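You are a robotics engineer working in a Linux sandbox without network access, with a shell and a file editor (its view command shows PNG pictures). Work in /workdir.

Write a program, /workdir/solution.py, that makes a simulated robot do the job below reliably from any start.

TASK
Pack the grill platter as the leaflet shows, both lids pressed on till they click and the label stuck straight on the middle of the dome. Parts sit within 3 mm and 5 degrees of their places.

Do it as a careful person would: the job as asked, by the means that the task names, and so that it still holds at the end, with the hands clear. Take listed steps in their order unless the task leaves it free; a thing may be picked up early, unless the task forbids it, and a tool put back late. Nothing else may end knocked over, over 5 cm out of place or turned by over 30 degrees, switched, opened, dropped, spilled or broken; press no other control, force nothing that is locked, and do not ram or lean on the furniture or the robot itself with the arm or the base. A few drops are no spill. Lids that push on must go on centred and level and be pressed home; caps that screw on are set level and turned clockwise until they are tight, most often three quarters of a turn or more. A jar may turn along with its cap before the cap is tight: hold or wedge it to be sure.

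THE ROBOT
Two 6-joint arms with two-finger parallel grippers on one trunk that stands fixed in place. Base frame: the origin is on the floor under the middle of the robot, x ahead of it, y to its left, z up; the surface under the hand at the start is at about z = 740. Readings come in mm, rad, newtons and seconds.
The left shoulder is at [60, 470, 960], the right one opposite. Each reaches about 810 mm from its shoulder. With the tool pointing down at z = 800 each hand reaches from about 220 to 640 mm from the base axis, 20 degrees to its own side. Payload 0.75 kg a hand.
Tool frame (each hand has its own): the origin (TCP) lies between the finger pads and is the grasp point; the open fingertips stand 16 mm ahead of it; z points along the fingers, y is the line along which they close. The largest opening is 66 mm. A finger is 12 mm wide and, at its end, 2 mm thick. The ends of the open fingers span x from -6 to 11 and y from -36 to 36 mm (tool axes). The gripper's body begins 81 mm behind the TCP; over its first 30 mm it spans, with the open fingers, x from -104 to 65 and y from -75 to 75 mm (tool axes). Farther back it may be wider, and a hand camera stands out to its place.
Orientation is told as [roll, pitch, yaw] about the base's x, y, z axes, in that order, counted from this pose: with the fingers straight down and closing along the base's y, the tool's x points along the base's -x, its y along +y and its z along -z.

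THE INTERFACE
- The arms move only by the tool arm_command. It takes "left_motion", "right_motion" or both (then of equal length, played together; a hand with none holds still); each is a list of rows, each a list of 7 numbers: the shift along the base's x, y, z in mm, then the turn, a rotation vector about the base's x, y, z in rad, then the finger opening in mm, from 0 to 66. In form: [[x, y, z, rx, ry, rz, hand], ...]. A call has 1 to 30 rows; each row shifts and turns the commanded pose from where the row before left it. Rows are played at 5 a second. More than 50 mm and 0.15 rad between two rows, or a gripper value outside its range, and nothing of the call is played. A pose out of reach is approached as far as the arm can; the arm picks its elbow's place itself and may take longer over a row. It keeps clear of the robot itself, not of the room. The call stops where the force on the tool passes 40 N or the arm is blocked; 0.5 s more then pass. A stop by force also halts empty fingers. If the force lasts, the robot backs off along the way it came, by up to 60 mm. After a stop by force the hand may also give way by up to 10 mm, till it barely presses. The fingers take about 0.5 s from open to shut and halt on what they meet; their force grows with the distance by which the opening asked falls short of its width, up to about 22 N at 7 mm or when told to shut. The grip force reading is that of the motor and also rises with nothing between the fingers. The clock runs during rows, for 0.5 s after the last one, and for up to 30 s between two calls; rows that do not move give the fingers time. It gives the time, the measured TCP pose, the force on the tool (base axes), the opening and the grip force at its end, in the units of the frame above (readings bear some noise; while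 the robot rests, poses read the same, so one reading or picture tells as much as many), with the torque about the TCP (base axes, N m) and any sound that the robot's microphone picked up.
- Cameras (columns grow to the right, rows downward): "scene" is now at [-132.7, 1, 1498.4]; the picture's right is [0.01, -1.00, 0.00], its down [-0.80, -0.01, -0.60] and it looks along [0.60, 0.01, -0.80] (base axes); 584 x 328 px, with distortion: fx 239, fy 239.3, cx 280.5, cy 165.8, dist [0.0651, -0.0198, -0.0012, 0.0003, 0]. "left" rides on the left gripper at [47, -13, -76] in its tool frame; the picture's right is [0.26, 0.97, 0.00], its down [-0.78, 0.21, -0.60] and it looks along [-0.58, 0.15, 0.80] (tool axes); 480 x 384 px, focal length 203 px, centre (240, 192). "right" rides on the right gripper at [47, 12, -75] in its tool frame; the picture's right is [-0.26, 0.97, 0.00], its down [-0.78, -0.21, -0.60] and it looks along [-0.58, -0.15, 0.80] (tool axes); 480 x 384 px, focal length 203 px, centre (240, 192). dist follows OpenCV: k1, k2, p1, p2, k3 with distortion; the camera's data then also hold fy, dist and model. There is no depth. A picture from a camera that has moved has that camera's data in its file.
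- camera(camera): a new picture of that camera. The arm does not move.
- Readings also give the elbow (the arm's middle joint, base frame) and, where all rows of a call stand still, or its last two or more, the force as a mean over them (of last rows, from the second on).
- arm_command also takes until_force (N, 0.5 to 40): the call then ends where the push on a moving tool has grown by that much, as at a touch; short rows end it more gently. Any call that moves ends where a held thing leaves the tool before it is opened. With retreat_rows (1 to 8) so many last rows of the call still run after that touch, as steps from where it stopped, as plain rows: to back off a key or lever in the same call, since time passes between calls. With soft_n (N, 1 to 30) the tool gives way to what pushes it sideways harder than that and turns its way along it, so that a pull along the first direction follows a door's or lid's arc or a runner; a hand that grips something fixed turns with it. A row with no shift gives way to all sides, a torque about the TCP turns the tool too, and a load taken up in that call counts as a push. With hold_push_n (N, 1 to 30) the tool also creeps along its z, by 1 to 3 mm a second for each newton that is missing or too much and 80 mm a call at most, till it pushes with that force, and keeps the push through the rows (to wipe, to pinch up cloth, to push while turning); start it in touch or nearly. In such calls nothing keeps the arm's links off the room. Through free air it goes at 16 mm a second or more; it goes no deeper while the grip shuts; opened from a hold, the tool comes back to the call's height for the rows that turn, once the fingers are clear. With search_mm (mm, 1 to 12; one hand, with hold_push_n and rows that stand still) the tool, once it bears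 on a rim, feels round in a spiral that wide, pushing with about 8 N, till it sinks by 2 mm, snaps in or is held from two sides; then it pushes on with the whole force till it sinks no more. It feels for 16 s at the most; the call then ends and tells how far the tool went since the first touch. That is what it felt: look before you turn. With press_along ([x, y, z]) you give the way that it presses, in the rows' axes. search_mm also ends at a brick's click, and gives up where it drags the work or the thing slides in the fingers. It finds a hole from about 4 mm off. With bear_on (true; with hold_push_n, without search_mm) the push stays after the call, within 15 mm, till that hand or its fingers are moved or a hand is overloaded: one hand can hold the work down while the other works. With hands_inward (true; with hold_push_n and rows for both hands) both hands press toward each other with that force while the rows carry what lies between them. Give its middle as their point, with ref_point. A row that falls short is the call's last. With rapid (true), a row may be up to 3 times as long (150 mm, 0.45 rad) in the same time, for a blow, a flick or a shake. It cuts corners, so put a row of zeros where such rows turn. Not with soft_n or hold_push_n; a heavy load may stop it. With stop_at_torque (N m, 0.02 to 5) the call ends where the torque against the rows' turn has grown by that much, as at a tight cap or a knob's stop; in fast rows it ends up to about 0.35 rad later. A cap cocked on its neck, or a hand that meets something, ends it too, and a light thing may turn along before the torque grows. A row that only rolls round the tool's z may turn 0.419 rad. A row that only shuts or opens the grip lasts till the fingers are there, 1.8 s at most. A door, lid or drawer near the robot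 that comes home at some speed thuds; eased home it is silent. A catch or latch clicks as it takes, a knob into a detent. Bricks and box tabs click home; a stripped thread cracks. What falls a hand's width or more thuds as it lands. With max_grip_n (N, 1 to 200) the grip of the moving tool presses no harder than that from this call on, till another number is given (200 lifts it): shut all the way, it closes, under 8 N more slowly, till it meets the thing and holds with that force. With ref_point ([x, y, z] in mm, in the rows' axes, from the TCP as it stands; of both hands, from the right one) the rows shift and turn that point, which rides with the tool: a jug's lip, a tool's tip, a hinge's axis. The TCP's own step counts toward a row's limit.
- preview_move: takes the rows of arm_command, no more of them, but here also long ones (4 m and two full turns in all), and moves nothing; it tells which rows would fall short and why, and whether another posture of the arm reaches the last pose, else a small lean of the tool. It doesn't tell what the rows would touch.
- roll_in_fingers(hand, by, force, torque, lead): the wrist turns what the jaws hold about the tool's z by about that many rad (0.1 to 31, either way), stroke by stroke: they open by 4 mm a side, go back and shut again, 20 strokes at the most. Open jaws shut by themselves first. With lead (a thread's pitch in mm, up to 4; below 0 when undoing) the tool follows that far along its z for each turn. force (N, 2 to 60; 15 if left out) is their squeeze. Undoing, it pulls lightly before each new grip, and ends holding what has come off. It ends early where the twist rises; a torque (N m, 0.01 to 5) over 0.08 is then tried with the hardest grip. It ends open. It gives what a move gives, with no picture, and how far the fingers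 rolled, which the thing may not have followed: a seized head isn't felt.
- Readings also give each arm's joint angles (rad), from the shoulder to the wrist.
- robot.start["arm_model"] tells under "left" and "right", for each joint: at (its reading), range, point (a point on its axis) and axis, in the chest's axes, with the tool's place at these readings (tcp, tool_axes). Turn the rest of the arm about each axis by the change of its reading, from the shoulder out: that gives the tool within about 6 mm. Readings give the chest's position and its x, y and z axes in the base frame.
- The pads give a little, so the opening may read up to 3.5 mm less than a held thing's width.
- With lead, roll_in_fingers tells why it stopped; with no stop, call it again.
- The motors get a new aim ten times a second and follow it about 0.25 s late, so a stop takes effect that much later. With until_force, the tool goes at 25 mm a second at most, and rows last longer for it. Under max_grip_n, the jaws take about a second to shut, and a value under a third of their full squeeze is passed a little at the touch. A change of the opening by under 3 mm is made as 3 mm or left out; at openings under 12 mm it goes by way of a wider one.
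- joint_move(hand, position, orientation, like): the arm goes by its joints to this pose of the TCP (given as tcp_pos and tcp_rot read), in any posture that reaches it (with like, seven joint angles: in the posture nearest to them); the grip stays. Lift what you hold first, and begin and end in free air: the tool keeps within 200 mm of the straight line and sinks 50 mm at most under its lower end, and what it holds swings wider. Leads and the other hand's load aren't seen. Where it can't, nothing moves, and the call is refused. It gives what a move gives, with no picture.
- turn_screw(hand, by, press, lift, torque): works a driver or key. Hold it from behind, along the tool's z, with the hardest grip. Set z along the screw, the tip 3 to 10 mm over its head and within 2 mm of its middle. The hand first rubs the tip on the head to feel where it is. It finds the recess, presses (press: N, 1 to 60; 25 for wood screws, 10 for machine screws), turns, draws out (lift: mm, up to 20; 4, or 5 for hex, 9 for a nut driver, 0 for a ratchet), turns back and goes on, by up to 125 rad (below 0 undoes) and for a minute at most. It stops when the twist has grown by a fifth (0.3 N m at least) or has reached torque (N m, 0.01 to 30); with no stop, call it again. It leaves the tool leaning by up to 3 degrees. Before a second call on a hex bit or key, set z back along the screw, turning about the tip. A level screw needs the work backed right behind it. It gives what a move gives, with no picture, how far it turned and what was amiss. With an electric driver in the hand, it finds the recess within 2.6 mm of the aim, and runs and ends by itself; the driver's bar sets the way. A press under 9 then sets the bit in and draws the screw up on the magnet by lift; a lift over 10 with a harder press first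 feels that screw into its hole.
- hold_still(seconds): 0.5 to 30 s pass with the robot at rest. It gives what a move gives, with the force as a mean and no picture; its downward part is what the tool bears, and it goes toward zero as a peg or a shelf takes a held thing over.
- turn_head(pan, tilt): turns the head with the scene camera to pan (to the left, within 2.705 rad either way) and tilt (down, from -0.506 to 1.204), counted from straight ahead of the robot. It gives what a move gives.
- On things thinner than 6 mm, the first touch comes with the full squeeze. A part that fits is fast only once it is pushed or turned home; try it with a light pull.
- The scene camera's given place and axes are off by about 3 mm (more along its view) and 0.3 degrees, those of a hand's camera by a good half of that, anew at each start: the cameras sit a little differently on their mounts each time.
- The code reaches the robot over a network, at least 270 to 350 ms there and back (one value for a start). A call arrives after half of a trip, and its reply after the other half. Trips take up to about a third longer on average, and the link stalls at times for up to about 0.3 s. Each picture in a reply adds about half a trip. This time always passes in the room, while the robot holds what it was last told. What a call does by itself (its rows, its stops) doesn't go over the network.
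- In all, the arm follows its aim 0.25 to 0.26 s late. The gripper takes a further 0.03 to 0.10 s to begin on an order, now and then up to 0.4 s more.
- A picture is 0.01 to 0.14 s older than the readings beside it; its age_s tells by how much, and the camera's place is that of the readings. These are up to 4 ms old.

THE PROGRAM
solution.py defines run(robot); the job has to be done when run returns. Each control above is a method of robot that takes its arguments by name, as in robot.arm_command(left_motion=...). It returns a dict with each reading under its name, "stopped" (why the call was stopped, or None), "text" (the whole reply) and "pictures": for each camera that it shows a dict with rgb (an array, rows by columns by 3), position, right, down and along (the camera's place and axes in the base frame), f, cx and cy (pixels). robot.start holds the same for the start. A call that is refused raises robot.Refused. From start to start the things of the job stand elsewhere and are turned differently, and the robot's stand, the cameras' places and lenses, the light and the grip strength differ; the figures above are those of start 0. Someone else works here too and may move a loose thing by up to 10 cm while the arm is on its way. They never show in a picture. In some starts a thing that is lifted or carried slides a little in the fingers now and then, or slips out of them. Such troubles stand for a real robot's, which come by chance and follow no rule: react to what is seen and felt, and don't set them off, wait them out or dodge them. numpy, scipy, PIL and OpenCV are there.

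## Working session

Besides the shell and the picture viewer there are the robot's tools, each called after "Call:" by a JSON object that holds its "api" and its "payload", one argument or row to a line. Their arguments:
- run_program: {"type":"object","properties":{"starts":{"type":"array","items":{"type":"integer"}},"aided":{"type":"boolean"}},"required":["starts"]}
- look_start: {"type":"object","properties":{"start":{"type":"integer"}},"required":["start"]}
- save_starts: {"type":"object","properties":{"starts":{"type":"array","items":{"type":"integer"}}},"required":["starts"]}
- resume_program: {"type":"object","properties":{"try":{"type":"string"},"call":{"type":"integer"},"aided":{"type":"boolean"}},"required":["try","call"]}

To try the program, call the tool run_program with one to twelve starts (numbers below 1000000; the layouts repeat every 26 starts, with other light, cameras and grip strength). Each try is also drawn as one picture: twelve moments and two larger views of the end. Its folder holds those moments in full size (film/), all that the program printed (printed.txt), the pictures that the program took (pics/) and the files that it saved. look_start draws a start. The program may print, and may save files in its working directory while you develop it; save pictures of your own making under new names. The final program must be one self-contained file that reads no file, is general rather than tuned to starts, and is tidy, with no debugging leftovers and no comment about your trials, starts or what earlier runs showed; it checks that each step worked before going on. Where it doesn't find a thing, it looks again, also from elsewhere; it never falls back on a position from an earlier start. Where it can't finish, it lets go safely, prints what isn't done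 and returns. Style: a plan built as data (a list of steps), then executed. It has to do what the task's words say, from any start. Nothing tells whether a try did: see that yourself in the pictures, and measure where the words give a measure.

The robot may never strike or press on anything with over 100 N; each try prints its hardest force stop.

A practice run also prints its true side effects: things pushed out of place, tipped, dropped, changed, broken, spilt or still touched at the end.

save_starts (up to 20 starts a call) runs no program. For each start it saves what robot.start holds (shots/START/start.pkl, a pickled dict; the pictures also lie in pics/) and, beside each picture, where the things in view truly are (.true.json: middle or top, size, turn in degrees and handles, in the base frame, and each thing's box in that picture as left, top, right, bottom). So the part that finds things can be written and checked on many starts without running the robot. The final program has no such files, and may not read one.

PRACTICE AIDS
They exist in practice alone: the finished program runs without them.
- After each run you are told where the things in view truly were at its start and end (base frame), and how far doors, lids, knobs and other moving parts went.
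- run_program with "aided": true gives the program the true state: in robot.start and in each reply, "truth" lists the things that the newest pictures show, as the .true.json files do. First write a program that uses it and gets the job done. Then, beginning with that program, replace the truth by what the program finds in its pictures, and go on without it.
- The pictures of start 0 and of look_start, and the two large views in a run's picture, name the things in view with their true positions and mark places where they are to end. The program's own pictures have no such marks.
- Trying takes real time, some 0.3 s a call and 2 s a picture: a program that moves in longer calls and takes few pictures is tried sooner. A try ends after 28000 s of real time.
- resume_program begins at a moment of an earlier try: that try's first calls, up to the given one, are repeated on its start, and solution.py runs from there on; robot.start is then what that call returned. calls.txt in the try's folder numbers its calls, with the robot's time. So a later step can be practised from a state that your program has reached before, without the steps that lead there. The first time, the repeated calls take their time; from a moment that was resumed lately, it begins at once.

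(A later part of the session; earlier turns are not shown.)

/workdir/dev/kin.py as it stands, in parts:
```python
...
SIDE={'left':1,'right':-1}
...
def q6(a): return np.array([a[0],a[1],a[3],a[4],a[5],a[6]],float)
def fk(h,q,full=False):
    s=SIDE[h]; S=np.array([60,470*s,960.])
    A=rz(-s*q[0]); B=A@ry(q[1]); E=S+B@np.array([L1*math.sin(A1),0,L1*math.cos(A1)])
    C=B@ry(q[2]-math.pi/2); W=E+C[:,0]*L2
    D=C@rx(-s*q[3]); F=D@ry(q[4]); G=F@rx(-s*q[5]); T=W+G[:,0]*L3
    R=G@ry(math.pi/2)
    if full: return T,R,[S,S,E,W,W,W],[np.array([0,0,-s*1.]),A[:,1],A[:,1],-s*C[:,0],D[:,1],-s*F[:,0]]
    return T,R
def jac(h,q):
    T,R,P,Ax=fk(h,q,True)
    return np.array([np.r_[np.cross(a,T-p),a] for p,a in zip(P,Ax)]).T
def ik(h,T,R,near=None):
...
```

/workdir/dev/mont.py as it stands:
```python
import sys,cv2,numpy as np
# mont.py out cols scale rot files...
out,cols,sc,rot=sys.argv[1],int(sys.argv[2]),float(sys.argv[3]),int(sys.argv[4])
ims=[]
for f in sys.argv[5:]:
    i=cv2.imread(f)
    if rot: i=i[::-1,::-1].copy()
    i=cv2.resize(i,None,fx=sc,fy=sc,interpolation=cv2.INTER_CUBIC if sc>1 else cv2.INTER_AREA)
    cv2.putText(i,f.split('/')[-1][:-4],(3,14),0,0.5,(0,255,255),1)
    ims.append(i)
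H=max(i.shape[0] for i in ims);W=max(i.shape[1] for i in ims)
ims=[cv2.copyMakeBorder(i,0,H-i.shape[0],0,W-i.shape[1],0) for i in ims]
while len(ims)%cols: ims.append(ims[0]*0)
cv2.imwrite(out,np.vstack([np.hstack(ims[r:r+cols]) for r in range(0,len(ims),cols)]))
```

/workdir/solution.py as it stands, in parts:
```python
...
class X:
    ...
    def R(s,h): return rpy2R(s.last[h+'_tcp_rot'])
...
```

Call:
{"api": "run_program", "payload": {
  "starts": [0],
  "aided": true
}}

```text
start 0: the program ran to its end; ended at 53 s after 40 calls; force stops 0; side effects: none; picture: runs/006_start0/film.png
truly, at the start (base frame, mm): platter tray middle [523.0, 217.0, 753.0], turned -88.0 degrees; plain patty middle [299.0, -54.0, 757.0], turned -88.0 degrees; cheese-topped patty middle [389.0, -51.0, 758.0], turned -88.0 degrees; plain patty middle [302.0, -139.0, 757.0], turned -88.0 degrees; cheese-topped patty middle [392.0, -136.0, 758.0], turned -88.0 degrees; plain patty middle [305.0, -224.0, 757.0], turned -88.0 degrees; cheese-topped patty middle [394.0, -221.0, 758.0], turned -88.0 degrees; beef sausage middle [282.0, 247.0, 759.0], turned -94.0 degrees; beef sausage middle [273.0, 107.0, 759.0], turned -94.0 degrees; beef sausage middle [331.0, 244.0, 759.0], turned -94.0 degrees; beef sausage middle [323.0, 104.0, 759.0], turned -94.0 degrees; butter cup middle [517.0, -30.0, 756.0], turned -73.0 degrees; platter label middle [540.0, -171.0, 815.0], turned -73.0 degrees; cup lid middle [606.0, -3.0, 745.0], turned -76.0 degrees; clear dome lid middle [491.0, 563.0, 771.0], turned 1.0 degrees; sausage board middle [302.0, 176.0, 744.0], turned -94.0 degrees
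truly, at the end (base frame, mm): platter tray middle [523.0, 217.0, 753.0], turned -88.0 degrees; plain patty middle [293.0, -63.0, 757.0], turned -88.0 degrees; cheese-topped patty middle [361.0, -76.0, 758.0], turned -95.0 degrees; plain patty middle [296.0, -148.0, 757.0], turned -88.0 degrees; cheese-topped patty middle [386.0, -144.0, 758.0], turned -88.0 degrees; plain patty middle [300.0, -232.0, 757.0], turned -88.0 degrees; cheese-topped patty middle [389.0, -229.0, 758.0], turned -88.0 degrees; beef sausage middle [282.0, 247.0, 759.0], turned -94.0 degrees; beef sausage middle [273.0, 107.0, 759.0], turned -94.0 degrees; beef sausage middle [331.0, 244.0, 759.0], turned -94.0 degrees; beef sausage middle [323.0, 104.0, 759.0], turned -94.0 degrees; butter cup middle [517.0, -30.0, 756.0], turned -73.0 degrees; platter label middle [540.0, -171.0, 815.0], turned -73.0 degrees; cup lid middle [606.0, -3.0, 745.0], turned -76.0 degrees; clear dome lid middle [491.0, 563.0, 771.0], turned 1.0 degrees; patty board middle [341.0, -146.0, 744.0], turned -88.0 degrees
cmd [ 526.2 -265.1  855.3] pos [457.6, -210.1, 831.5] rot [-0.076, -1.045, 0.632] F [3.1, 1.7, -4.6] gap 66.0 gf 0.1 stop None []
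 right t 12.9 cmd [ 541.  -173.2  907.2] pos [474.1, -121.5, 892.3] rot [-0.744, -0.298, 1.305] F [-3.6, -5.2, 1.2] gap 66.0 gf 0.0 stop None []
 right t 15.8 cmd [ 420. -200.  950.] pos [356.9, -148.1, 923.5] rot [-0.615, -0.635, 0.353] F [-0.3, -1.1, -3.4] gap 66.0 gf 0.2 stop None []
 right t 17.7 cmd [492.6 -56.1 844.5] pos [424.3, -2.0, 826.4] rot [-0.578, -0.66, 0.327] F [-4.3, -10.6, 1.4] gap 66.0 gf 0.1 stop None []
 right t 19.9 cmd [509.1 -71.  795.6] pos [442.1, -16.8, 771.4] rot [-0.166, -1.059, 0.111] F [2.0, 7.1, 0.9] gap 66.0 gf 0.1 stop None []
 right t 23.1 cmd [ 396.  -137.   833.1] pos [329.4, -82.1, 818.8] rot [-0.77, -0.307, -0.084] F [-4.3, -11.0, 1.6] gap 66.0 gf 0.0 stop None []
 right t 25.9 cmd [ 300. -300. 1000.] pos [237.1, -240.1, 978.5] rot [-0.784, -0.305, -0.38] F [3.8, 5.6, -1.4] gap 66.0 gf 0.1 stop None []
 left t 27.6 cmd [525.7 213.3 998.2] pos [523.4, 211.6, 998.6] rot [-0.002, 0.099, 0.005] F [-10.5, 5.3, -3.9] gap 66.0 gf 0.1 stop None []
 left t 29.8 cmd [528.2 219.9 870.3] pos [525.8, 219.6, 860.4] rot [0.001, 0.023, 0.002] F [7.8, -3.5, -1.0] gap 66.0 gf 0.1 stop None []
 left t 31.9 cmd [453.9 302.2 797.2] pos [448.4, 299.3, 788.9] rot [0.001, 0.023, 0.0] F [5.9, -2.3, -3.4] gap 66.0 gf 0.1 stop None []
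 left t 34.5 cmd [388.9 215.8 809. ] pos [390.3, 218.2, 812.4] rot [-0.009, -0.691, 0.005] F [2.0, -2.6, -0.6] gap 66.0 gf 0.1 stop None []
 left t 37.2 cmd [327.2 240.5 831. ] pos [322.0, 245.1, 826.8] rot [0.017, 0.012, 0.0] F [-2.1, 0.8, -3.2] gap 66.0 gf 0.1 stop None []
 left t 39.8 cmd [400. 400. 950.] pos [394.0, 399.0, 945.0] rot [-0.002, 0.028, 0.0] F [-0.4, -0.7, -3.8] gap 66.0 gf 0.1 stop None []
 left t 41.9 cmd [ 493.7  559.3 1043.2] pos [491.7, 554.8, 1043.5] rot [-0.021, 0.1, 0.004] F [-6.9, -2.8, -3.7] gap 66.0 gf 0.2 stop None []
 left t 44.2 cmd [378.9 562.7 880.3] pos [380.8, 560.7, 880.7] rot [-0.02, 0.016, 0.002] F [5.2, 1.6, -1.4] gap 66.0 gf 0.1 stop None []
 left t 47.2 cmd [306.7 560.2 874.1] pos [308.7, 560.1, 877.4] rot [-0.025, -0.702, 0.005] F [5.3, 2.1, -1.3] gap 66.0 gf 0.1 stop None []
 left t 50.0 cmd [338.5 499.9 874.1] pos [334.7, 502.3, 881.0] rot [-0.009, -0.711, 0.89] F [-3.7, 2.4, 1.2] gap 66.0 gf 0.1 stop None []
 left t 53.2 cmd [400. 400. 950.] pos [391.1, 411.5, 946.1] rot [0.053, -0.086, 0.105] F [-4.4, 1.2, -2.2] gap 66.0 gf 0.1 stop None []
```

```bash
cd /workdir; head -c 2000 runs/006_start0/printed.txt; python3 - <<'E'
import pickle
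L=pickle.load(open('runs/006_start0/log.pkl','rb'))
base={'stopped', 'text', 't', 'left_tcp_pos', 'left_tcp_rot', 'left_contact_force', 'left_moment', 'left_finger_gap', 'left_gripper_force', 'left_joint angles', 'left_elbow', 'right_tcp_pos', 'right_tcp_rot', 'right_contact_force', 'right_moment', 'right_finger_gap', 'right_gripper_force', 'right_joint angles', 'right_elbow', 'chest position', 'chest axes', 'head pan, tilt', 'truth', 'pictures','taken','arm_model'}
for i,l in enumerate(L):
    e={k:v for k,v in l.items() if k not in base and 'allow' not in k}
    if e: print(i,e,l['right_joint angles'],l['left_joint angles'])
E
python3 dev/mont.py pics/m.png 4 1 1 $(ls runs/006_start0/pics/*right.png | tail -n +2 | head -8)
```

```text
{'stopped': None, 'text': 'every row is in reach', 'every row is in reach': '', 'truth': [{'name': 'platter tray', 'centre': [523.0, 217.0, 753.0], 'size': [320.0, 240.0, 26.0], 'yaw': -88.0, 'tilt': 0, 'foot_top_z': [740.0, 766.0]}, {'name': 'plain patty', 'centre': [299.0, -54.0, 757.0], 'size': [52.0, 52.0, 18.0], 'yaw': -88.0, 'tilt': 0, 'foot_top_z': [748.0, 766.0]}, {'name': 'cheese-topped patty', 'centre': [389.0, -51.0, 758.0], 'size': [52.0, 52.0, 20.0], 'yaw': -88.0, 'tilt': 0, 'foot_top_z': [748.0, 768.0]}, {'name': 'plain patty', 'centre': [302.0, -139.0, 757.0], 'size': [52.0, 52.0, 18.0], 'yaw': -88.0, 'tilt': 0, 'foot_top_z': [748.0, 766.0]}, {'name': 'cheese-topped patty', 'centre': [392.0, -136.0, 758.0], 'size': [52.0, 52.0, 20.0], 'yaw': -88.0, 'tilt': 0, 'foot_top_z': [748.0, 768.0]}, {'name': 'plain patty', 'centre': [305.0, -224.0, 757.0], 'size': [52.0, 52.0, 18.0], 'yaw': -88.0, 'tilt': 0, 'foot_top_z': [748.0, 766.0]}, {'name': 'cheese-topped patty', 'centre': [394.0, -221.0, 758.0], 'size': [52.0, 52.0, 20.0], 'yaw':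 -88.0, 'tilt': 0, 'foot_top_z': [748.0, 768.0]}, {'name': 'beef sausage', 'centre': [282.0, 247.0, 759.0], 'size': [110.0, 24.0, 23.0], 'yaw': -94.0, 'tilt': 0, 'foot_top_z': [748.0, 771.0]}, {'name': 'beef sausage', 'centre': [273.0, 107.0, 759.0], 'size': [110.0, 24.0, 23.0], 'yaw': -94.0, 'tilt': 0, 'foot_top_z': [748.0, 771.0]}, {'name': 'beef sausage', 'centre': [331.0, 244.0, 759.0], 'size': [110.0, 24.0, 23.0], 'yaw': -94.0, 'tilt': 0, 'foot_top_z': [748.0, 771.0]}, {'name': 'beef sausage', 'centre': [323.0, 104.0, 759.0], 'size': [110.0, 24.0, 23.0], 'yaw': -94.0, 'tilt': 0, 'foot_top_z': [748.0, 771.0]}, {'name': 'butter cup', 'centre': [517.0, -30.0, 756.0], 'size': [49.0, 49.0, 32.0], 'yaw': -73.0, 'tilt': 0, 'foot_top_z': [740.0, 772.0]}, {'name': 'platter label', 'centre': [540.0, -171.0, 815.0], 'size': [85.0, 70.0, 0.0], 'yaw': -73.0, 'tilt': 0, 'foot_top_z': [815.0, 816.0]}, {'name': 'cup lid', 'centre': [606.0,7 {'right hand out of reach, approached as far as the arm can': 'row 3 (row 3: joint 4, 6 at its end (1 is at the shoulder); short by 9.0 mm and 0.122 rad)'} [0.599, 0.44, 0.0, 2.286, -3.063, 0.632, 3.06] [0.674, 0.321, 0.0, 1.424, 0.0, 1.408, 0.672]
38 {'left hand out of reach, approached as far as the arm can': 'row 9 (row 9: joint 4 at its end (1 is at the shoulder); short by 14.0 mm and 0.14 rad)'} [1.101, 0.284, 0.0, 1.681, -0.295, 1.955, 1.614] [0.22, -0.042, 0.0, 2.014, 3.056, -1.107, -2.78]
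```

View /workdir/pics/m.png

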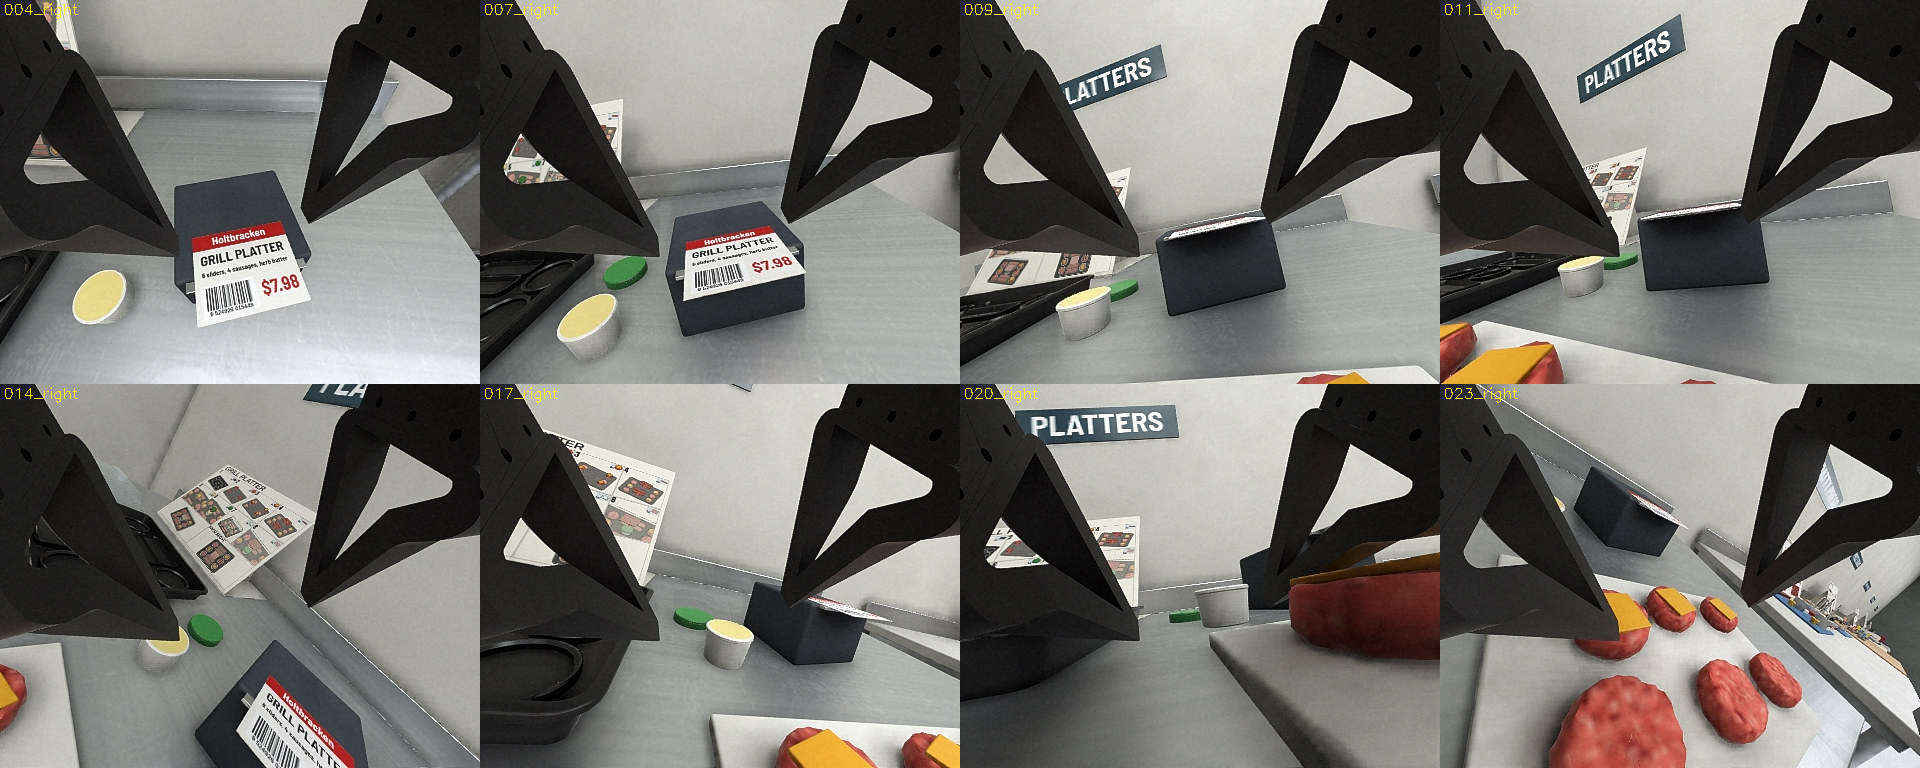

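```bash
cd /workdir; ls runs/006_start0/pics/*left.png | tail -n +2; python3 dev/mont.py pics/m.png 3 1.3 1 $(ls runs/006_start0/pics/*left.png | tail -n +2 | head -9)
```

```text
runs/006_start0/pics/026_left.png
runs/006_start0/pics/029_left.png
runs/006_start0/pics/031_left.png
runs/006_start0/pics/033_left.png
runs/006_start0/pics/036_left.png
runs/006_start0/pics/040_left.png
runs/006_start0/pics/042_left.png
runs/006_start0/pics/045_left.png
runs/006_start0/pics/047_left.png
```

View /workdir/pics/m.png

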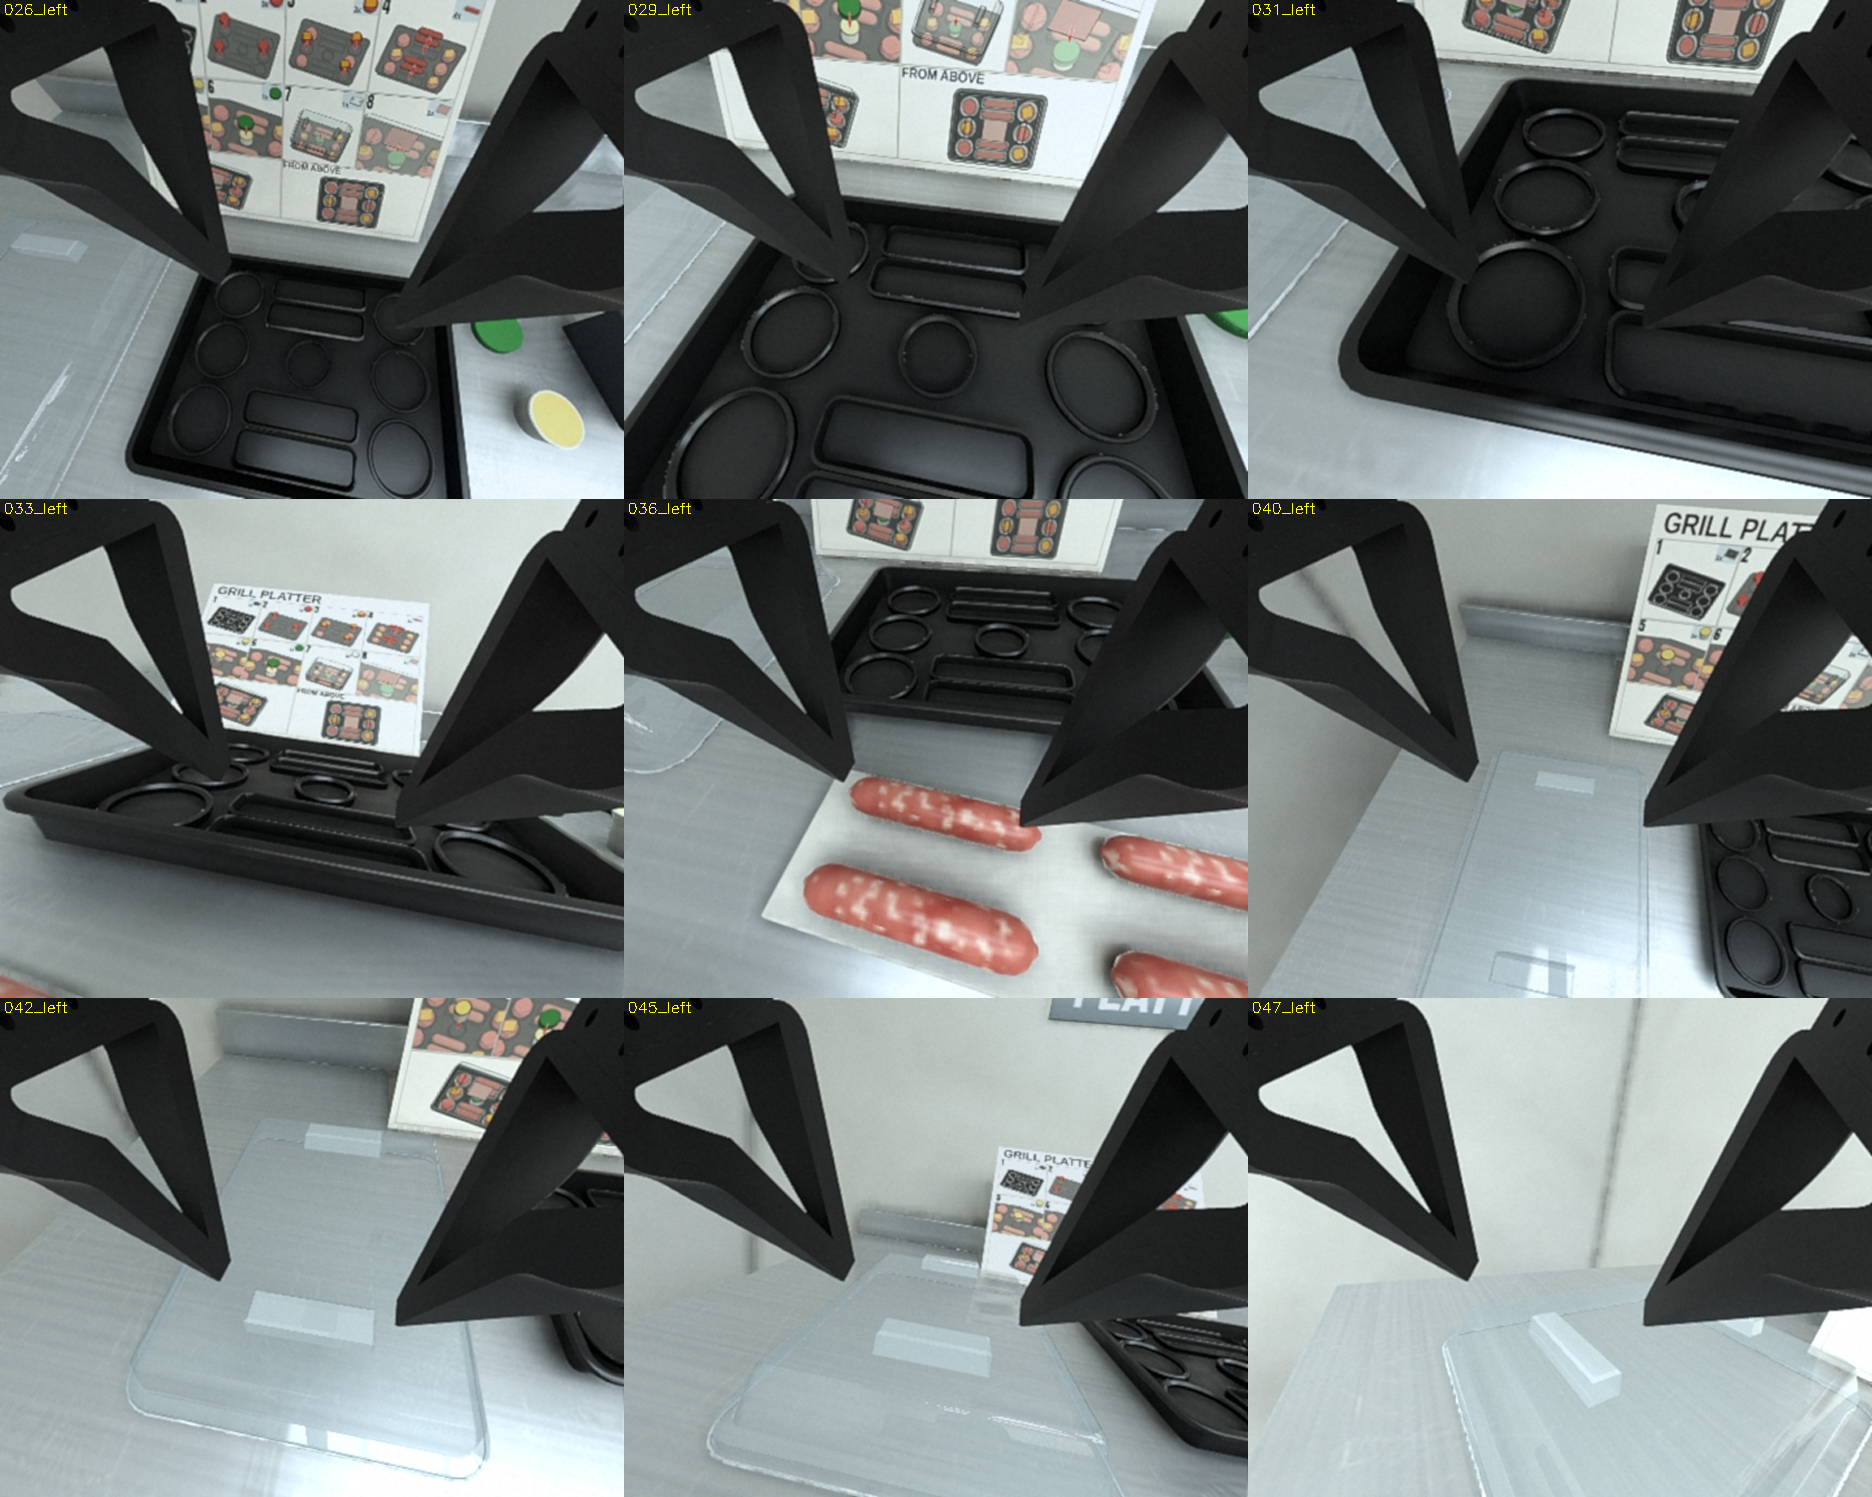

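```bash
cd /workdir; sed -i 's/^L1,A1,L2,L3=.*/L1,A1,L2,L3=305.85,0.19595,300.,199.8/' dev/kin.py; cat > dev/x2.py <<'E'
import cv2, pickle
R0=np.diag([-1.,1.,-1.])
def rpy2R(r): return Rot.from_euler('xyz',r).as_matrix()@R0
def R2rpy(R): return Rot.from_matrix(R@R0).as_euler('xyz')
np.set_printoptions(precision=3,suppress=True,linewidth=170)
class X:
    def __init__(s,robot):
        s.r=robot; s.last=robot.start; s.log=[dict(robot.start)]
        s.qc={h:s.q(h) for h in SIDE}; s.grip={h:66. for h in SIDE}
    def q(s,h):
        return ik(h,s.last[h+'_tcp_pos'],rpy2R(s.last[h+'_tcp_rot']),q6(s.last[h+'_joint angles']))
    def rec(s,rep,tag=''):
        s.last=rep; d=dict(rep); d['qc']={h:s.qc[h].copy() for h in SIDE}; d['tag']=tag; s.log.append(d)
        if 'out of reach' in rep['text'] or rep['stopped']: print('!!',rep['stopped'],[l for l in rep['text'].split('\n') if 'reach' in l])
        return rep
    def sync(s,h,p,rpy):
        s.qc[h]=ik(h,p,rpy2R(rpy),s.qc[h])
        return s.rec(s.r.joint_move(hand=h,position=list(map(float,p)),orientation=list(map(float,rpy))),'sync')
    def goq(s,h,q,g=None,hold=0,tag='',step=40,**kw):
        if g is None: g=s.grip[h]
        q0=s.qc[h]; n=1
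        while True:
            P=[fk(h,q0+(q-q0)*i/n) for i in range(n+1)]
            rows=[list(b[0]-a[0])+list(Rot.from_matrix(b[1]@a[1].T).as_rotvec())+[g] for a,b in zip(P,P[1:])]
            if all(np.linalg.norm(r[:3])<=step and np.linalg.norm(r[3:6])<=0.13 for r in rows): break
            n+=1
        rows+=[[0,0,0,0,0,0,g]]*hold
        s.qc[h]=np.array(q); s.grip[h]=g
        for i in range(0,len(rows),30):
            rep=s.rec(s.r.arm_command(**{h+'_motion':rows[i:i+30]},**kw),tag)
        return rep
    def go(s,h,p,rpy=None,R=None,**kw):
        if R is None: R=rpy2R(rpy)
        q=ik(h,p,R,s.qc[h])
        if q is None: print('unreachable',p,rpy); return None
        return s.goq(h,q,**kw)
    def cam(s,c):
        rep=s.r.camera(camera=c); s.log[-1]['pictures']=dict(s.log[-1].get('pictures',{}),**rep['pictures']); s.log[-1]['truth']=rep.get('truth'); return rep['pictures'][c]
    def save(s):
        pickle.dump(s.log,open('log.pkl','wb'))
E
cat > dev/e4.py <<'E'
def run(robot):
    x=X(robot); rng=np.random.default_rng(1)
    try:
        x.sync('left',[380,250,950],[0,0,0]); x.sync('right',[330,-300,950],[0,0,0])
        for h,p,rpy in (('left',[330,170,880],[0,0.0,-0.2]),('left',[500,200,860],[0,-0.3,-0.6]),('right',[330,-130,870],[0,0,0.3])):
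            if h=='right': x.go('left',[350,400,1000],[0,0,0])
            x.go(h,p,rpy); q0=x.qc[h].copy()
            amp=np.array([.03,.03,.04,.08,.08,.08])
            seq=[.5,1,.9,.8,.7,.6,.5,.4,.2,0,-.25,-.5,-1,-.9,-.8,-.7,-.6,-.5,-.4,-.2,0,.25,.26,.27,.28,.3]
            for i,k in enumerate(seq):
                x.goq(h,q0+amp*k,tag='tri')
                if i in(1,5,9,12,16,20): x.cam(h)
            for i in range(3): x.rec(robot.hold_still(seconds=1),'hold')
            x.go(h,np.array(p)+[0,0,80],rpy)
    finally: x.save()
E
cat dev/kin.py dev/x2.py dev/e4.py > solution.py
```

```text
(no output)
```

Call:
{"api": "run_program", "payload": {
  "starts": [0],
  "aided": true
}}

```text
start 0: the program ran to its end; ended at 126 s after 114 calls; force stops 0; side effects: none; picture: runs/007_start0/film.png
truly, at the start (base frame, mm): platter tray middle [523.0, 217.0, 753.0], turned -88.0 degrees; plain patty middle [299.0, -54.0, 757.0], turned -88.0 degrees; cheese-topped patty middle [389.0, -51.0, 758.0], turned -88.0 degrees; plain patty middle [302.0, -139.0, 757.0], turned -88.0 degrees; cheese-topped patty middle [392.0, -136.0, 758.0], turned -88.0 degrees; plain patty middle [305.0, -224.0, 757.0], turned -88.0 degrees; cheese-topped patty middle [394.0, -221.0, 758.0], turned -88.0 degrees; beef sausage middle [282.0, 247.0, 759.0], turned -94.0 degrees; beef sausage middle [273.0, 107.0, 759.0], turned -94.0 degrees; beef sausage middle [331.0, 244.0, 759.0], turned -94.0 degrees; beef sausage middle [323.0, 104.0, 759.0], turned -94.0 degrees; butter cup middle [517.0, -30.0, 756.0], turned -73.0 degrees; platter label middle [540.0, -171.0, 815.0], turned -73.0 degrees; cup lid middle [606.0, -3.0, 745.0], turned -76.0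 degrees; clear dome lid middle [491.0, 563.0, 771.0], turned 1.0 degrees; sausage board middle [302.0, 176.0, 744.0], turned -94.0 degrees
truly, at the end (base frame, mm): platter tray middle [523.0, 217.0, 753.0], turned -88.0 degrees; plain patty middle [299.0, -54.0, 757.0], turned -88.0 degrees; cheese-topped patty middle [389.0, -51.0, 758.0], turned -88.0 degrees; plain patty middle [302.0, -139.0, 757.0], turned -88.0 degrees; cheese-topped patty middle [392.0, -136.0, 758.0], turned -88.0 degrees; plain patty middle [305.0, -224.0, 757.0], turned -88.0 degrees; cheese-topped patty middle [394.0, -221.0, 758.0], turned -88.0 degrees; beef sausage middle [282.0, 247.0, 759.0], turned -94.0 degrees; beef sausage middle [273.0, 107.0, 759.0], turned -94.0 degrees; beef sausage middle [331.0, 244.0, 759.0], turned -94.0 degrees; beef sausage middle [323.0, 104.0, 759.0], turned -94.0 degrees; butter cup middle [517.0, -30.0, 756.0], turned -73.0 degrees; platter label middle [540.0, -171.0, 815.0], turned -73.0 degrees; cup lid middle [606.0, -3.0, 745.0], turned -76.0 degrees; clear dome lid middle [491.0, 563.0, 771.0], turned 1.0 degrees; patty board middle [347.0, -137.0, 744.0], turned -88.0 degrees
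```

```bash
cd /workdir; python3 -c "import matplotlib; print(matplotlib.__version__)"; cat > dev/t.py <<'E'
import pickle,sys; sys.path.insert(0,'dev')
exec(open('dev/kin.py').read()+open('dev/x2.py').read())
np.set_printoptions(precision=1,suppress=True,linewidth=170,formatter={'float':lambda v:'%6.1f'%v})
L=pickle.load(open('runs/007_start0/log.pkl','rb'))
def st(l,h):
    q=ik(h,l[h+'_tcp_pos'],rpy2R(l[h+'_tcp_rot']),q6(l[h+'_joint angles']))
    J=jac(h,q); J[:3]/=1000
    return q,J.T@np.r_[l[h+'_contact_force'],l[h+'_moment']]
for i,l in enumerate(L[1:66]):
    h='left'; q,tau=st(l,h)
    if i==3 or i==34: q0=q
    if i<3: q0=q
    print(i,l['tag'][:3].ljust(3),(q-q0)*1000,(l['qc'][h]-q)*1000,tau*10)
E
python3 dev/t.py
```

```text
0 syn [   0.0    0.0    0.0    0.0    0.0    0.0] [  -5.9  -38.8    5.7    1.7   -4.6   -9.1] [   1.4   -2.6  -19.4    1.5  -10.8    0.7]
1 syn [   0.0    0.0    0.0    0.0    0.0    0.0] [  -5.0  -37.0    1.9    0.5   -4.3   -7.8] [   1.7    0.9  -16.7    1.5  -11.0    0.3]
2     [   0.0    0.0    0.0    0.0    0.0    0.0] [   7.5   -2.8   15.1    3.1  -20.5    5.1] [  -0.9  -10.6  -12.8   -1.3   -3.1   -0.3]
3 tri [   0.0    0.0    0.0    0.0    0.0    0.0] [   6.4   -2.2   11.4    3.2   -2.2    5.2] [  -3.6   -9.6  -12.6   -1.5   -5.4   -0.2]
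4 tri [  16.8   17.7   20.9   38.4   36.4   39.8] [   4.6   -4.8   10.5    4.7    1.4    5.4] [  -0.2  -11.1   -9.8    0.2   -2.6   -0.3]
5 tri [  17.4   18.2   23.2   38.6   33.5   40.1] [   1.0   -8.4    4.2   -3.5   -3.7   -2.9] [   0.4   -7.1   -8.1    0.9   -1.2    0.0]
6 tri [  15.8   17.7   24.5   31.4   25.5   28.3] [  -0.4  -10.9   -1.1   -4.3   -3.7    1.0] [   1.4   -8.3   -8.0    0.8   -0.5   -0.2]
7 tri [  15.2   19.2   23.6   20.4   16.9   23.1] [  -2.8  -15.4   -4.3   -1.3   -3.1   -1.9] [  -0.8    1.5    0.2    0.1    0.7    0.1]
8 tri [   9.2   17.9   24.5   16.8   10.1   10.2] [   0.2  -17.1   -9.1   -5.6   -4.3    3.0] [   2.8    2.5    5.2    1.6    3.2    0.3]
9 tri [   9.8   18.6   22.4    5.8    5.0   11.5] [  -3.5  -20.8  -11.0   -2.6   -7.2   -6.2] [  -1.6    6.7   12.8   -0.2    6.5    0.4]
10 tri [   7.7   18.3   19.1   -4.3   -4.5    0.8] [  -4.3  -23.5  -11.8   -0.6   -5.7   -3.6] [  -0.2    6.4    7.1    0.3    2.9    0.2]
11 tri [   0.7   18.5    9.9  -17.5  -18.1  -16.7] [  -3.3  -29.6  -10.5   -3.4   -8.1   -2.1] [   0.4   11.6   12.7    0.5    4.4    0.1]
12 tri [  -4.1   17.8    4.0  -39.6  -38.0  -28.5] [  -4.5  -35.0  -12.6    2.8   -4.2   -6.3] [  -0.4   10.9    8.7   -0.1    2.1    0.2]
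13 tri [ -11.4   13.3   -4.2  -57.2  -58.4  -45.0] [  -4.7  -38.0  -14.4    0.4   -3.8   -9.8] [   1.4   14.2   13.3    0.9    4.1   -0.1]
14 tri [ -18.4    9.3  -20.6  -75.3  -73.1  -68.3] [  -5.2  -41.4   -8.0   -1.6   -9.1   -6.5] [   5.1   15.9   14.7    3.5    3.9    0.6]
15 tri [ -34.3   -9.0  -37.6 -112.8 -113.1 -108.3] [  -4.3  -38.2  -11.0   -4.0   -9.1   -6.5] [   1.2   15.9   14.4    1.1    4.2   -0.3]
16 tri [ -34.8   -9.6  -40.5 -111.7 -113.6 -107.7] [  -0.8  -34.5   -4.1    2.9   -0.6    0.9] [   5.3   13.0    6.3    2.0   -1.8   -0.1]
17 tri [ -34.6   -9.8  -41.5 -101.4 -106.0 -101.3] [   2.0  -31.4    0.8    0.6   -0.2    2.6] [   2.6    2.5   -8.8    0.5   -8.0   -0.1]
18 tri [ -29.7   -9.5  -41.6  -96.8  -98.1  -92.1] [   0.1  -28.7    4.9    3.9   -0.1    1.3] [  -1.1    2.8  -10.1   -1.2   -9.1   -0.4]
19 tri [ -29.7  -10.5  -37.5  -85.3  -90.7  -91.2] [   3.1  -24.7    4.8    0.5    0.5    8.4] [  -2.1   -3.9  -14.1   -1.4   -8.3   -0.2]
20 tri [ -24.6  -11.0  -33.3  -81.7  -82.2  -76.9] [   1.0  -21.2    4.6    4.9   -0.0    2.1] [  -0.4   -2.5  -13.4   -0.7   -8.5   -0.2]
21 tri [ -22.7  -10.8  -28.3  -68.6  -69.5  -71.7] [   2.0  -18.3    3.7   -0.2   -4.7    5.0] [  -0.9   -3.6  -14.4   -1.1   -8.8   -0.1]
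22 tri [ -18.1  -11.8  -21.8  -55.1  -55.2  -55.0] [   3.4  -11.4    5.2    2.3   -3.1    4.3] [   0.3   -5.9  -14.8   -0.9   -8.2   -0.5]
23 tri [ -14.4  -11.2  -10.6  -35.5  -44.6  -40.2] [   5.8   -5.9    1.9   -1.4    2.4    5.4] [  -0.4   -7.5  -10.7   -0.8   -4.8   -0.5]
24 tri [  -5.7   -2.2   -9.5  -20.9  -20.3  -21.9] [   4.6   -7.5   10.9    4.1   -1.9    7.2] [  -1.9   -7.4   -6.6   -1.2   -2.2   -0.2]
25 tri [  -4.1   -2.1   -6.9  -21.1  -21.6  -20.3] [   3.3   -7.3    8.6    5.0    0.2    6.4] [  -4.2   -8.9   -6.9   -2.4   -1.6   -0.1]
26 tri [  -3.4   -2.2   -2.3  -20.0  -21.7  -20.3] [   2.9   -6.9    4.4    4.8    1.1    7.1] [  -3.6  -13.9  -12.8   -2.2   -2.1   -0.4]
27 tri [  -2.3   -2.1    2.3  -20.5  -22.3  -17.1] [   2.1   -6.7    0.2    6.0    2.5    4.7] [  -0.5   -3.2   -9.3   -0.9   -4.4   -0.4]
28 tri [  -2.2   -1.7    8.7  -14.2  -24.2  -13.3] [   2.6   -6.5   -5.3    1.4    6.0    2.5] [  -0.6   -2.6   -3.7   -0.6   -1.3   -0.1]
29 hol [  -1.8   -1.2    8.8  -12.7  -23.3  -11.7] [   2.2   -7.0   -5.4   -0.2    5.1    0.9] [   1.8   -4.7   -4.1    0.6   -1.4   -0.2]
30 hol [  -2.5   -1.1    9.1  -11.3  -22.1  -13.1] [   2.9   -7.1   -5.8   -1.6    3.9    2.3] [   1.4   -2.7   -1.1    0.2   -0.0   -0.2]
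31 hol [  -2.3   -1.3   10.3  -11.3  -23.0  -12.9] [   2.7   -6.8   -6.9   -1.6    4.8    2.2] [   2.8   -1.9   -2.0    1.2   -0.9   -0.1]
32     [  -5.1  -79.9 -136.9  -34.0  199.2  -31.7] [  -3.5  -39.9  -11.3   -2.8    0.8   -3.1] [   1.9   13.8   12.6    1.0    0.9    0.1]
33     [-300.3  184.8 -221.5  -13.5 -301.7 -738.1] [  -2.3   -1.7   -6.8    0.5  -20.5   -5.4] [  -1.3    4.1   17.3   -0.3   10.9    0.2]
34 tri [   0.0    0.0    0.0    0.0    0.0    0.0] [   4.6   -4.8    7.6    3.5   -0.8    4.8] [   1.9   -9.8   -8.6   -0.1   -3.5   -0.5]
35 tri [  15.6   14.4   21.0   38.0   35.0   38.3] [   4.0   -4.2    6.6    5.6    4.2    6.5] [   0.2  -15.3  -14.9    0.0   -5.7   -0.4]
36 tri [  16.4   16.4   23.7   34.6   38.4   39.6] [   0.2   -9.3   -0.1    0.9   -7.2   -2.8] [   3.1   -2.7    2.5    1.0    3.2    0.0]
37 tri [  15.5   17.2   22.5   28.7   34.6   32.4] [  -1.9  -13.0   -2.9   -1.2  -11.4   -3.7] [   5.8    3.6   14.1    1.9    8.7    0.3]
38 tri [   9.2   17.4   20.5   17.5   26.6   22.3] [   1.4  -16.3   -4.9    2.1  -11.4   -1.5] [   1.2    5.0   15.4    0.5    9.6    0.2]
39 tri [   8.6   17.0   21.3   11.6   12.7   16.9] [  -1.0  -18.8   -9.7   -0.1   -5.5   -4.1] [   0.1    8.1   10.8    0.6    5.3    0.6]
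40 tri [   7.7   17.7   16.2    3.3    7.5   11.5] [  -3.0  -22.6   -8.7    0.2   -8.3   -6.7] [  -2.1    5.0   15.7   -0.3    9.3    0.5]
41 tri [   3.8   17.5    8.7   -3.8    3.8    1.6] [  -2.2  -25.3   -5.2   -0.7  -12.6   -4.8] [  -3.7    4.2   13.4   -1.0    8.5    0.3]
42 tri [  -3.5   16.8    7.3  -12.7  -23.5  -22.7] [  -0.9  -30.7  -11.8   -7.8   -1.3    3.5] [  -1.1    6.2    4.1    0.4    1.6    0.5]
43 tri [  -6.2   17.1   -3.4  -35.8  -29.6  -31.3] [  -4.2  -36.9   -9.0   -0.7  -11.2   -3.9] [  -4.0   15.4   16.2   -0.8    7.0    0.5]
44 tri [ -12.5   15.5   -9.0  -58.1  -54.9  -46.1] [  -5.4  -42.8  -13.4    1.6   -5.9   -9.1] [  -1.1   10.0    9.1    0.7    4.2    0.9]
45 tri [ -17.7   12.5  -21.1  -82.7  -72.7  -61.8] [  -7.7  -47.3  -11.3    6.2   -8.1  -13.4] [  -0.1   15.0   11.8   -0.2    4.5   -0.2]
46 tri [ -35.6   -5.6  -38.7 -115.2 -108.4 -102.8] [  -4.8  -44.3  -13.7   -1.3  -12.4  -12.4] [   2.6   20.0   14.0    1.1    4.5    0.1]
47 tri [ -35.3   -6.5  -42.1 -108.3 -113.5 -106.9] [  -2.1  -40.3   -6.3   -0.1    0.7   -0.3] [  -0.8   -2.1  -16.8   -0.6   -9.4   -0.1]
48 tri [ -35.3   -7.1  -39.3 -104.1 -114.3 -100.0] [   0.9  -36.7   -5.1    3.6    9.5    0.8] [  -0.4    2.3  -13.6   -0.5   -9.7   -0.2]
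49 tri [ -32.1   -7.7  -35.5  -94.6 -102.2  -93.2] [   0.7  -33.1   -4.9    2.2    5.4    2.0] [  -1.7    0.6  -14.0   -0.4   -9.7    0.1]
50 tri [ -30.7   -8.1  -34.5  -88.9  -90.3  -85.8] [   2.3  -29.8   -1.9    4.4    1.5    2.6] [  -4.9    2.0   -8.2   -1.9   -6.6   -0.4]
51 tri [ -29.6   -8.7  -30.3  -81.6  -85.5  -80.4] [   4.2  -26.1   -2.1    5.1    4.7    5.2] [  -3.4   -2.1  -15.8   -1.7  -10.1   -0.5]
52 tri [ -27.3   -8.5  -27.5  -72.3  -75.9  -72.6] [   4.9  -23.3   -0.9    3.8    3.1    5.4] [  -3.6   -2.7  -14.4   -1.5   -9.5   -0.4]
53 tri [ -21.5   -9.4  -16.6  -53.4  -68.5  -59.0] [   5.1  -16.4   -3.9    0.9   11.7    7.8] [  -6.1   -7.9  -14.1   -1.8   -7.6   -0.2]
54 tri [ -15.5   -8.6  -11.5  -38.3  -46.1  -40.9] [   5.1  -11.3   -0.9    1.8    5.3    5.7] [  -1.3   -5.5  -11.2   -1.0   -6.4   -0.6]
55 tri [  -6.4   -8.1   -2.1  -19.4  -22.4  -15.6] [   3.5   -4.2   -0.3    3.0    1.6    0.4] [  -4.3   -2.3    0.8   -1.0    0.3    0.2]
56 tri [  -3.6   -7.4   -1.0  -21.4  -19.5   -9.6] [   1.0   -4.7   -1.1    5.7   -0.5   -4.8] [   0.5   -4.5    1.0    0.7    1.7    0.4]
57 tri [  -3.3   -5.7   -2.2  -13.3  -15.8  -11.0] [   1.0   -6.0    0.5   -1.6   -3.4   -2.6] [   2.1   -3.2    0.0   -0.0    0.3   -0.6]
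58 tri [  -3.2   -5.9   -0.8  -13.2  -17.0  -11.1] [   1.2   -5.6   -0.5   -0.8   -1.4   -1.8] [  -3.4   -5.4   -2.2   -1.4   -0.1   -0.1]
59 tri [  -3.4   -6.0    2.1  -13.1  -18.7  -11.4] [   2.0   -4.8   -2.5    0.7    1.9    0.1] [  -2.4  -12.6  -13.4   -0.7   -4.0   -0.1]
60 hol [  -3.3   -5.5    4.2  -13.2  -19.4  -11.2] [   1.9   -5.3   -4.6    0.7    2.6    0.0] [  -2.5  -10.8  -11.1   -0.7   -3.2   -0.2]
61 hol [  -3.0   -4.8    4.6  -13.4  -18.4  -10.8] [   1.6   -6.0   -5.0    0.9    1.6   -0.4] [   0.3  -11.5  -11.0    0.2   -3.2   -0.0]
62 hol [  -2.9   -4.4    4.2  -13.2  -16.5  -11.8] [   1.5   -6.4   -4.6    0.7   -0.3    0.6] [  -0.3   -4.8   -2.8   -0.3    0.2   -0.0]
63     [  -8.7  -81.4 -113.3  -42.0  179.6  -24.4] [  -1.7  -42.0  -16.8    1.5    0.8   -4.5] [   1.5   16.0   11.2    1.5    1.4    0.7]
64     [-316.1 -660.0  365.2  -59.6  537.4  262.6] [  -1.4  -31.1   10.9   -0.7    3.9    9.7] [  -1.6   -2.4  -17.2   -0.8  -11.1   -0.1]Traceback (most recent call last):
  File "<string>", line 1, in <module>
    import matplotlib; print(matplotlib.__version__)
    ^^^^^^^^^^^^^^^^^
ModuleNotFoundError: No module named 'matplotlib'
```

```bash
cd /workdir; cat > dev/v1.py <<'E'
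import numpy as np, cv2, math, pickle
from scipy.spatial.transform import Rotation as Rot
class Cam:
    def __init__(s,pic):
        s.rgb=pic['rgb']; s.p=np.array(pic['position'],float)
        M=np.array([pic['right'],pic['down'],pic['along']],float).T; u,_,vt=np.linalg.svd(M); s.R=u@vt
        s.f=pic['f']; s.c=np.array([pic['cx'],pic['cy']])
        s.p0,s.R0=s.p.copy(),s.R.copy()
    def proj(s,P):
        X=(P-s.p)@s.R; return s.c+s.f*X[...,:2]/np.maximum(X[...,2:],1),X[...,2]
    def plane(s,uv,z):
        d=np.concatenate([(np.asarray(uv,float)-s.c)/s.f,np.ones(np.shape(uv)[:-1]+(1,))],-1)@s.R.T
        return s.p+d*((z-s.p[2])/d[...,2:])
def rrect(a,b,r,z,step=6.):
    P=[];N=[]
    for k,(sx,sy) in enumerate(((1,1),(-1,1),(-1,-1),(1,-1))):
        c=np.array([sx*(a-r),sy*(b-r)]); n=max(2,int(r*1.57/step)+1)
        for t in (np.arange(n)+.5)/n:
            an=(k+t)*math.pi/2; d=np.array([math.cos(an),math.sin(an)]); P.append(c+r*d); N.append(d)
        an=(k+1)*math.pi/2; d=np.round([math.cos(an),math.sin(an)]); sx2,sy2=((1,1),(-1,1),(-1,-1),(1,-1))[(k+1)%4]
        c2=np.array([sx2*(a-r),sy2*(b-r)]); n=int(np.linalg.norm(c2-c)/step)
        for t in (np.arange(n)+.5)/max(n,1): P.append(c+(c2-c)*t+r*d); N.append(d)
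    P=np.array(P);N=np.array(N)
    return np.c_[P,np.full(len(P),z)],np.c_[N,np.zeros(len(N))]
def Rz(a): c,s=math.cos(a),math.sin(a); return np.array([[c,-s,0],[s,c,0],[0,0,1]])
def samp(img,uv): return cv2.remap(img,uv[...,0].astype(np.float32),uv[...,1].astype(np.float32),cv2.INTER_LINEAR,borderMode=cv2.BORDER_REPLICATE)
def rectify(cam,c,yaw,z,a,b,s=3):
    X,Y=np.meshgrid(np.arange(-a,a,1/s),-np.arange(-b,b,1/s))
    P=np.stack([X,Y,0*X],-1)@Rz(yaw).T+[c[0],c[1],z]
    uv,_=cam.proj(P); return cv2.remap(cam.rgb,uv[...,0].astype(np.float32),uv[...,1].astype(np.float32),cv2.INTER_CUBIC)
def draw(cam,Ps,sc=2,gamma=1,rot=True):
    im=(255*(cam.rgb[...,::-1]/255.)**gamma).astype(np.uint8); im=cv2.resize(im,None,fx=sc,fy=sc,interpolation=cv2.INTER_CUBIC)
    for P,col in Ps:
        uv,d=cam.proj(P)
        for u in uv[d>5]:
            u=(u+.5)*sc-.5
            if 0<=u[0]<im.shape[1]-1 and 0<=u[1]<im.shape[0]-1: im[int(u[1]+.5),int(u[0]+.5)]=col
    return im[::-1,::-1].copy() if rot else im
def sheet(ims,cols,fn='pics/m.png'):
    H=max(i.shape[0] for i in ims);W=max(i.shape[1] for i in ims)
    ims=[cv2.copyMakeBorder(i,0,H-i.shape[0],0,W-i.shape[1],0) for i in ims]
    while len(ims)%cols: ims.append(ims[0]*0)
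    cv2.imwrite(fn,np.vstack([np.hstack(ims[r:r+cols]) for r in range(0,len(ims),cols)]))
E
cat > dev/t.py <<'E'
exec(open('dev/v1.py').read())
L=pickle.load(open('runs/007_start0/log.pkl','rb'))
C=[(h,Cam(l['pictures'][h])) for l in L[1:] for h in ('left','right') if h in l.get('pictures',{})]
L6=pickle.load(open('runs/006_start0/log.pkl','rb'))
C6=[Cam(l['pictures']['left']) for l in L6[1:] if 'left' in l.get('pictures',{})]
Ps=[]
for t in L[0]['truth']:
    a,b,hh=t['size']; r=a/2 if a==b else 12
    P,_=rrect(a/2,b/2,min(r,b/2),t['foot_top_z'][1],1); Ps.append((P@Rz(math.radians(t['yaw'])).T+[t['centre'][0],t['centre'][1],0],(0,255,0)))
sheet([draw(c,Ps,1.3,0.7) for c in (C[0][1],C[3][1],C[6][1],C[9][1],C[12][1],C[15][1])],3)
E
python3 dev/t.py
```

```text
(no output)
```

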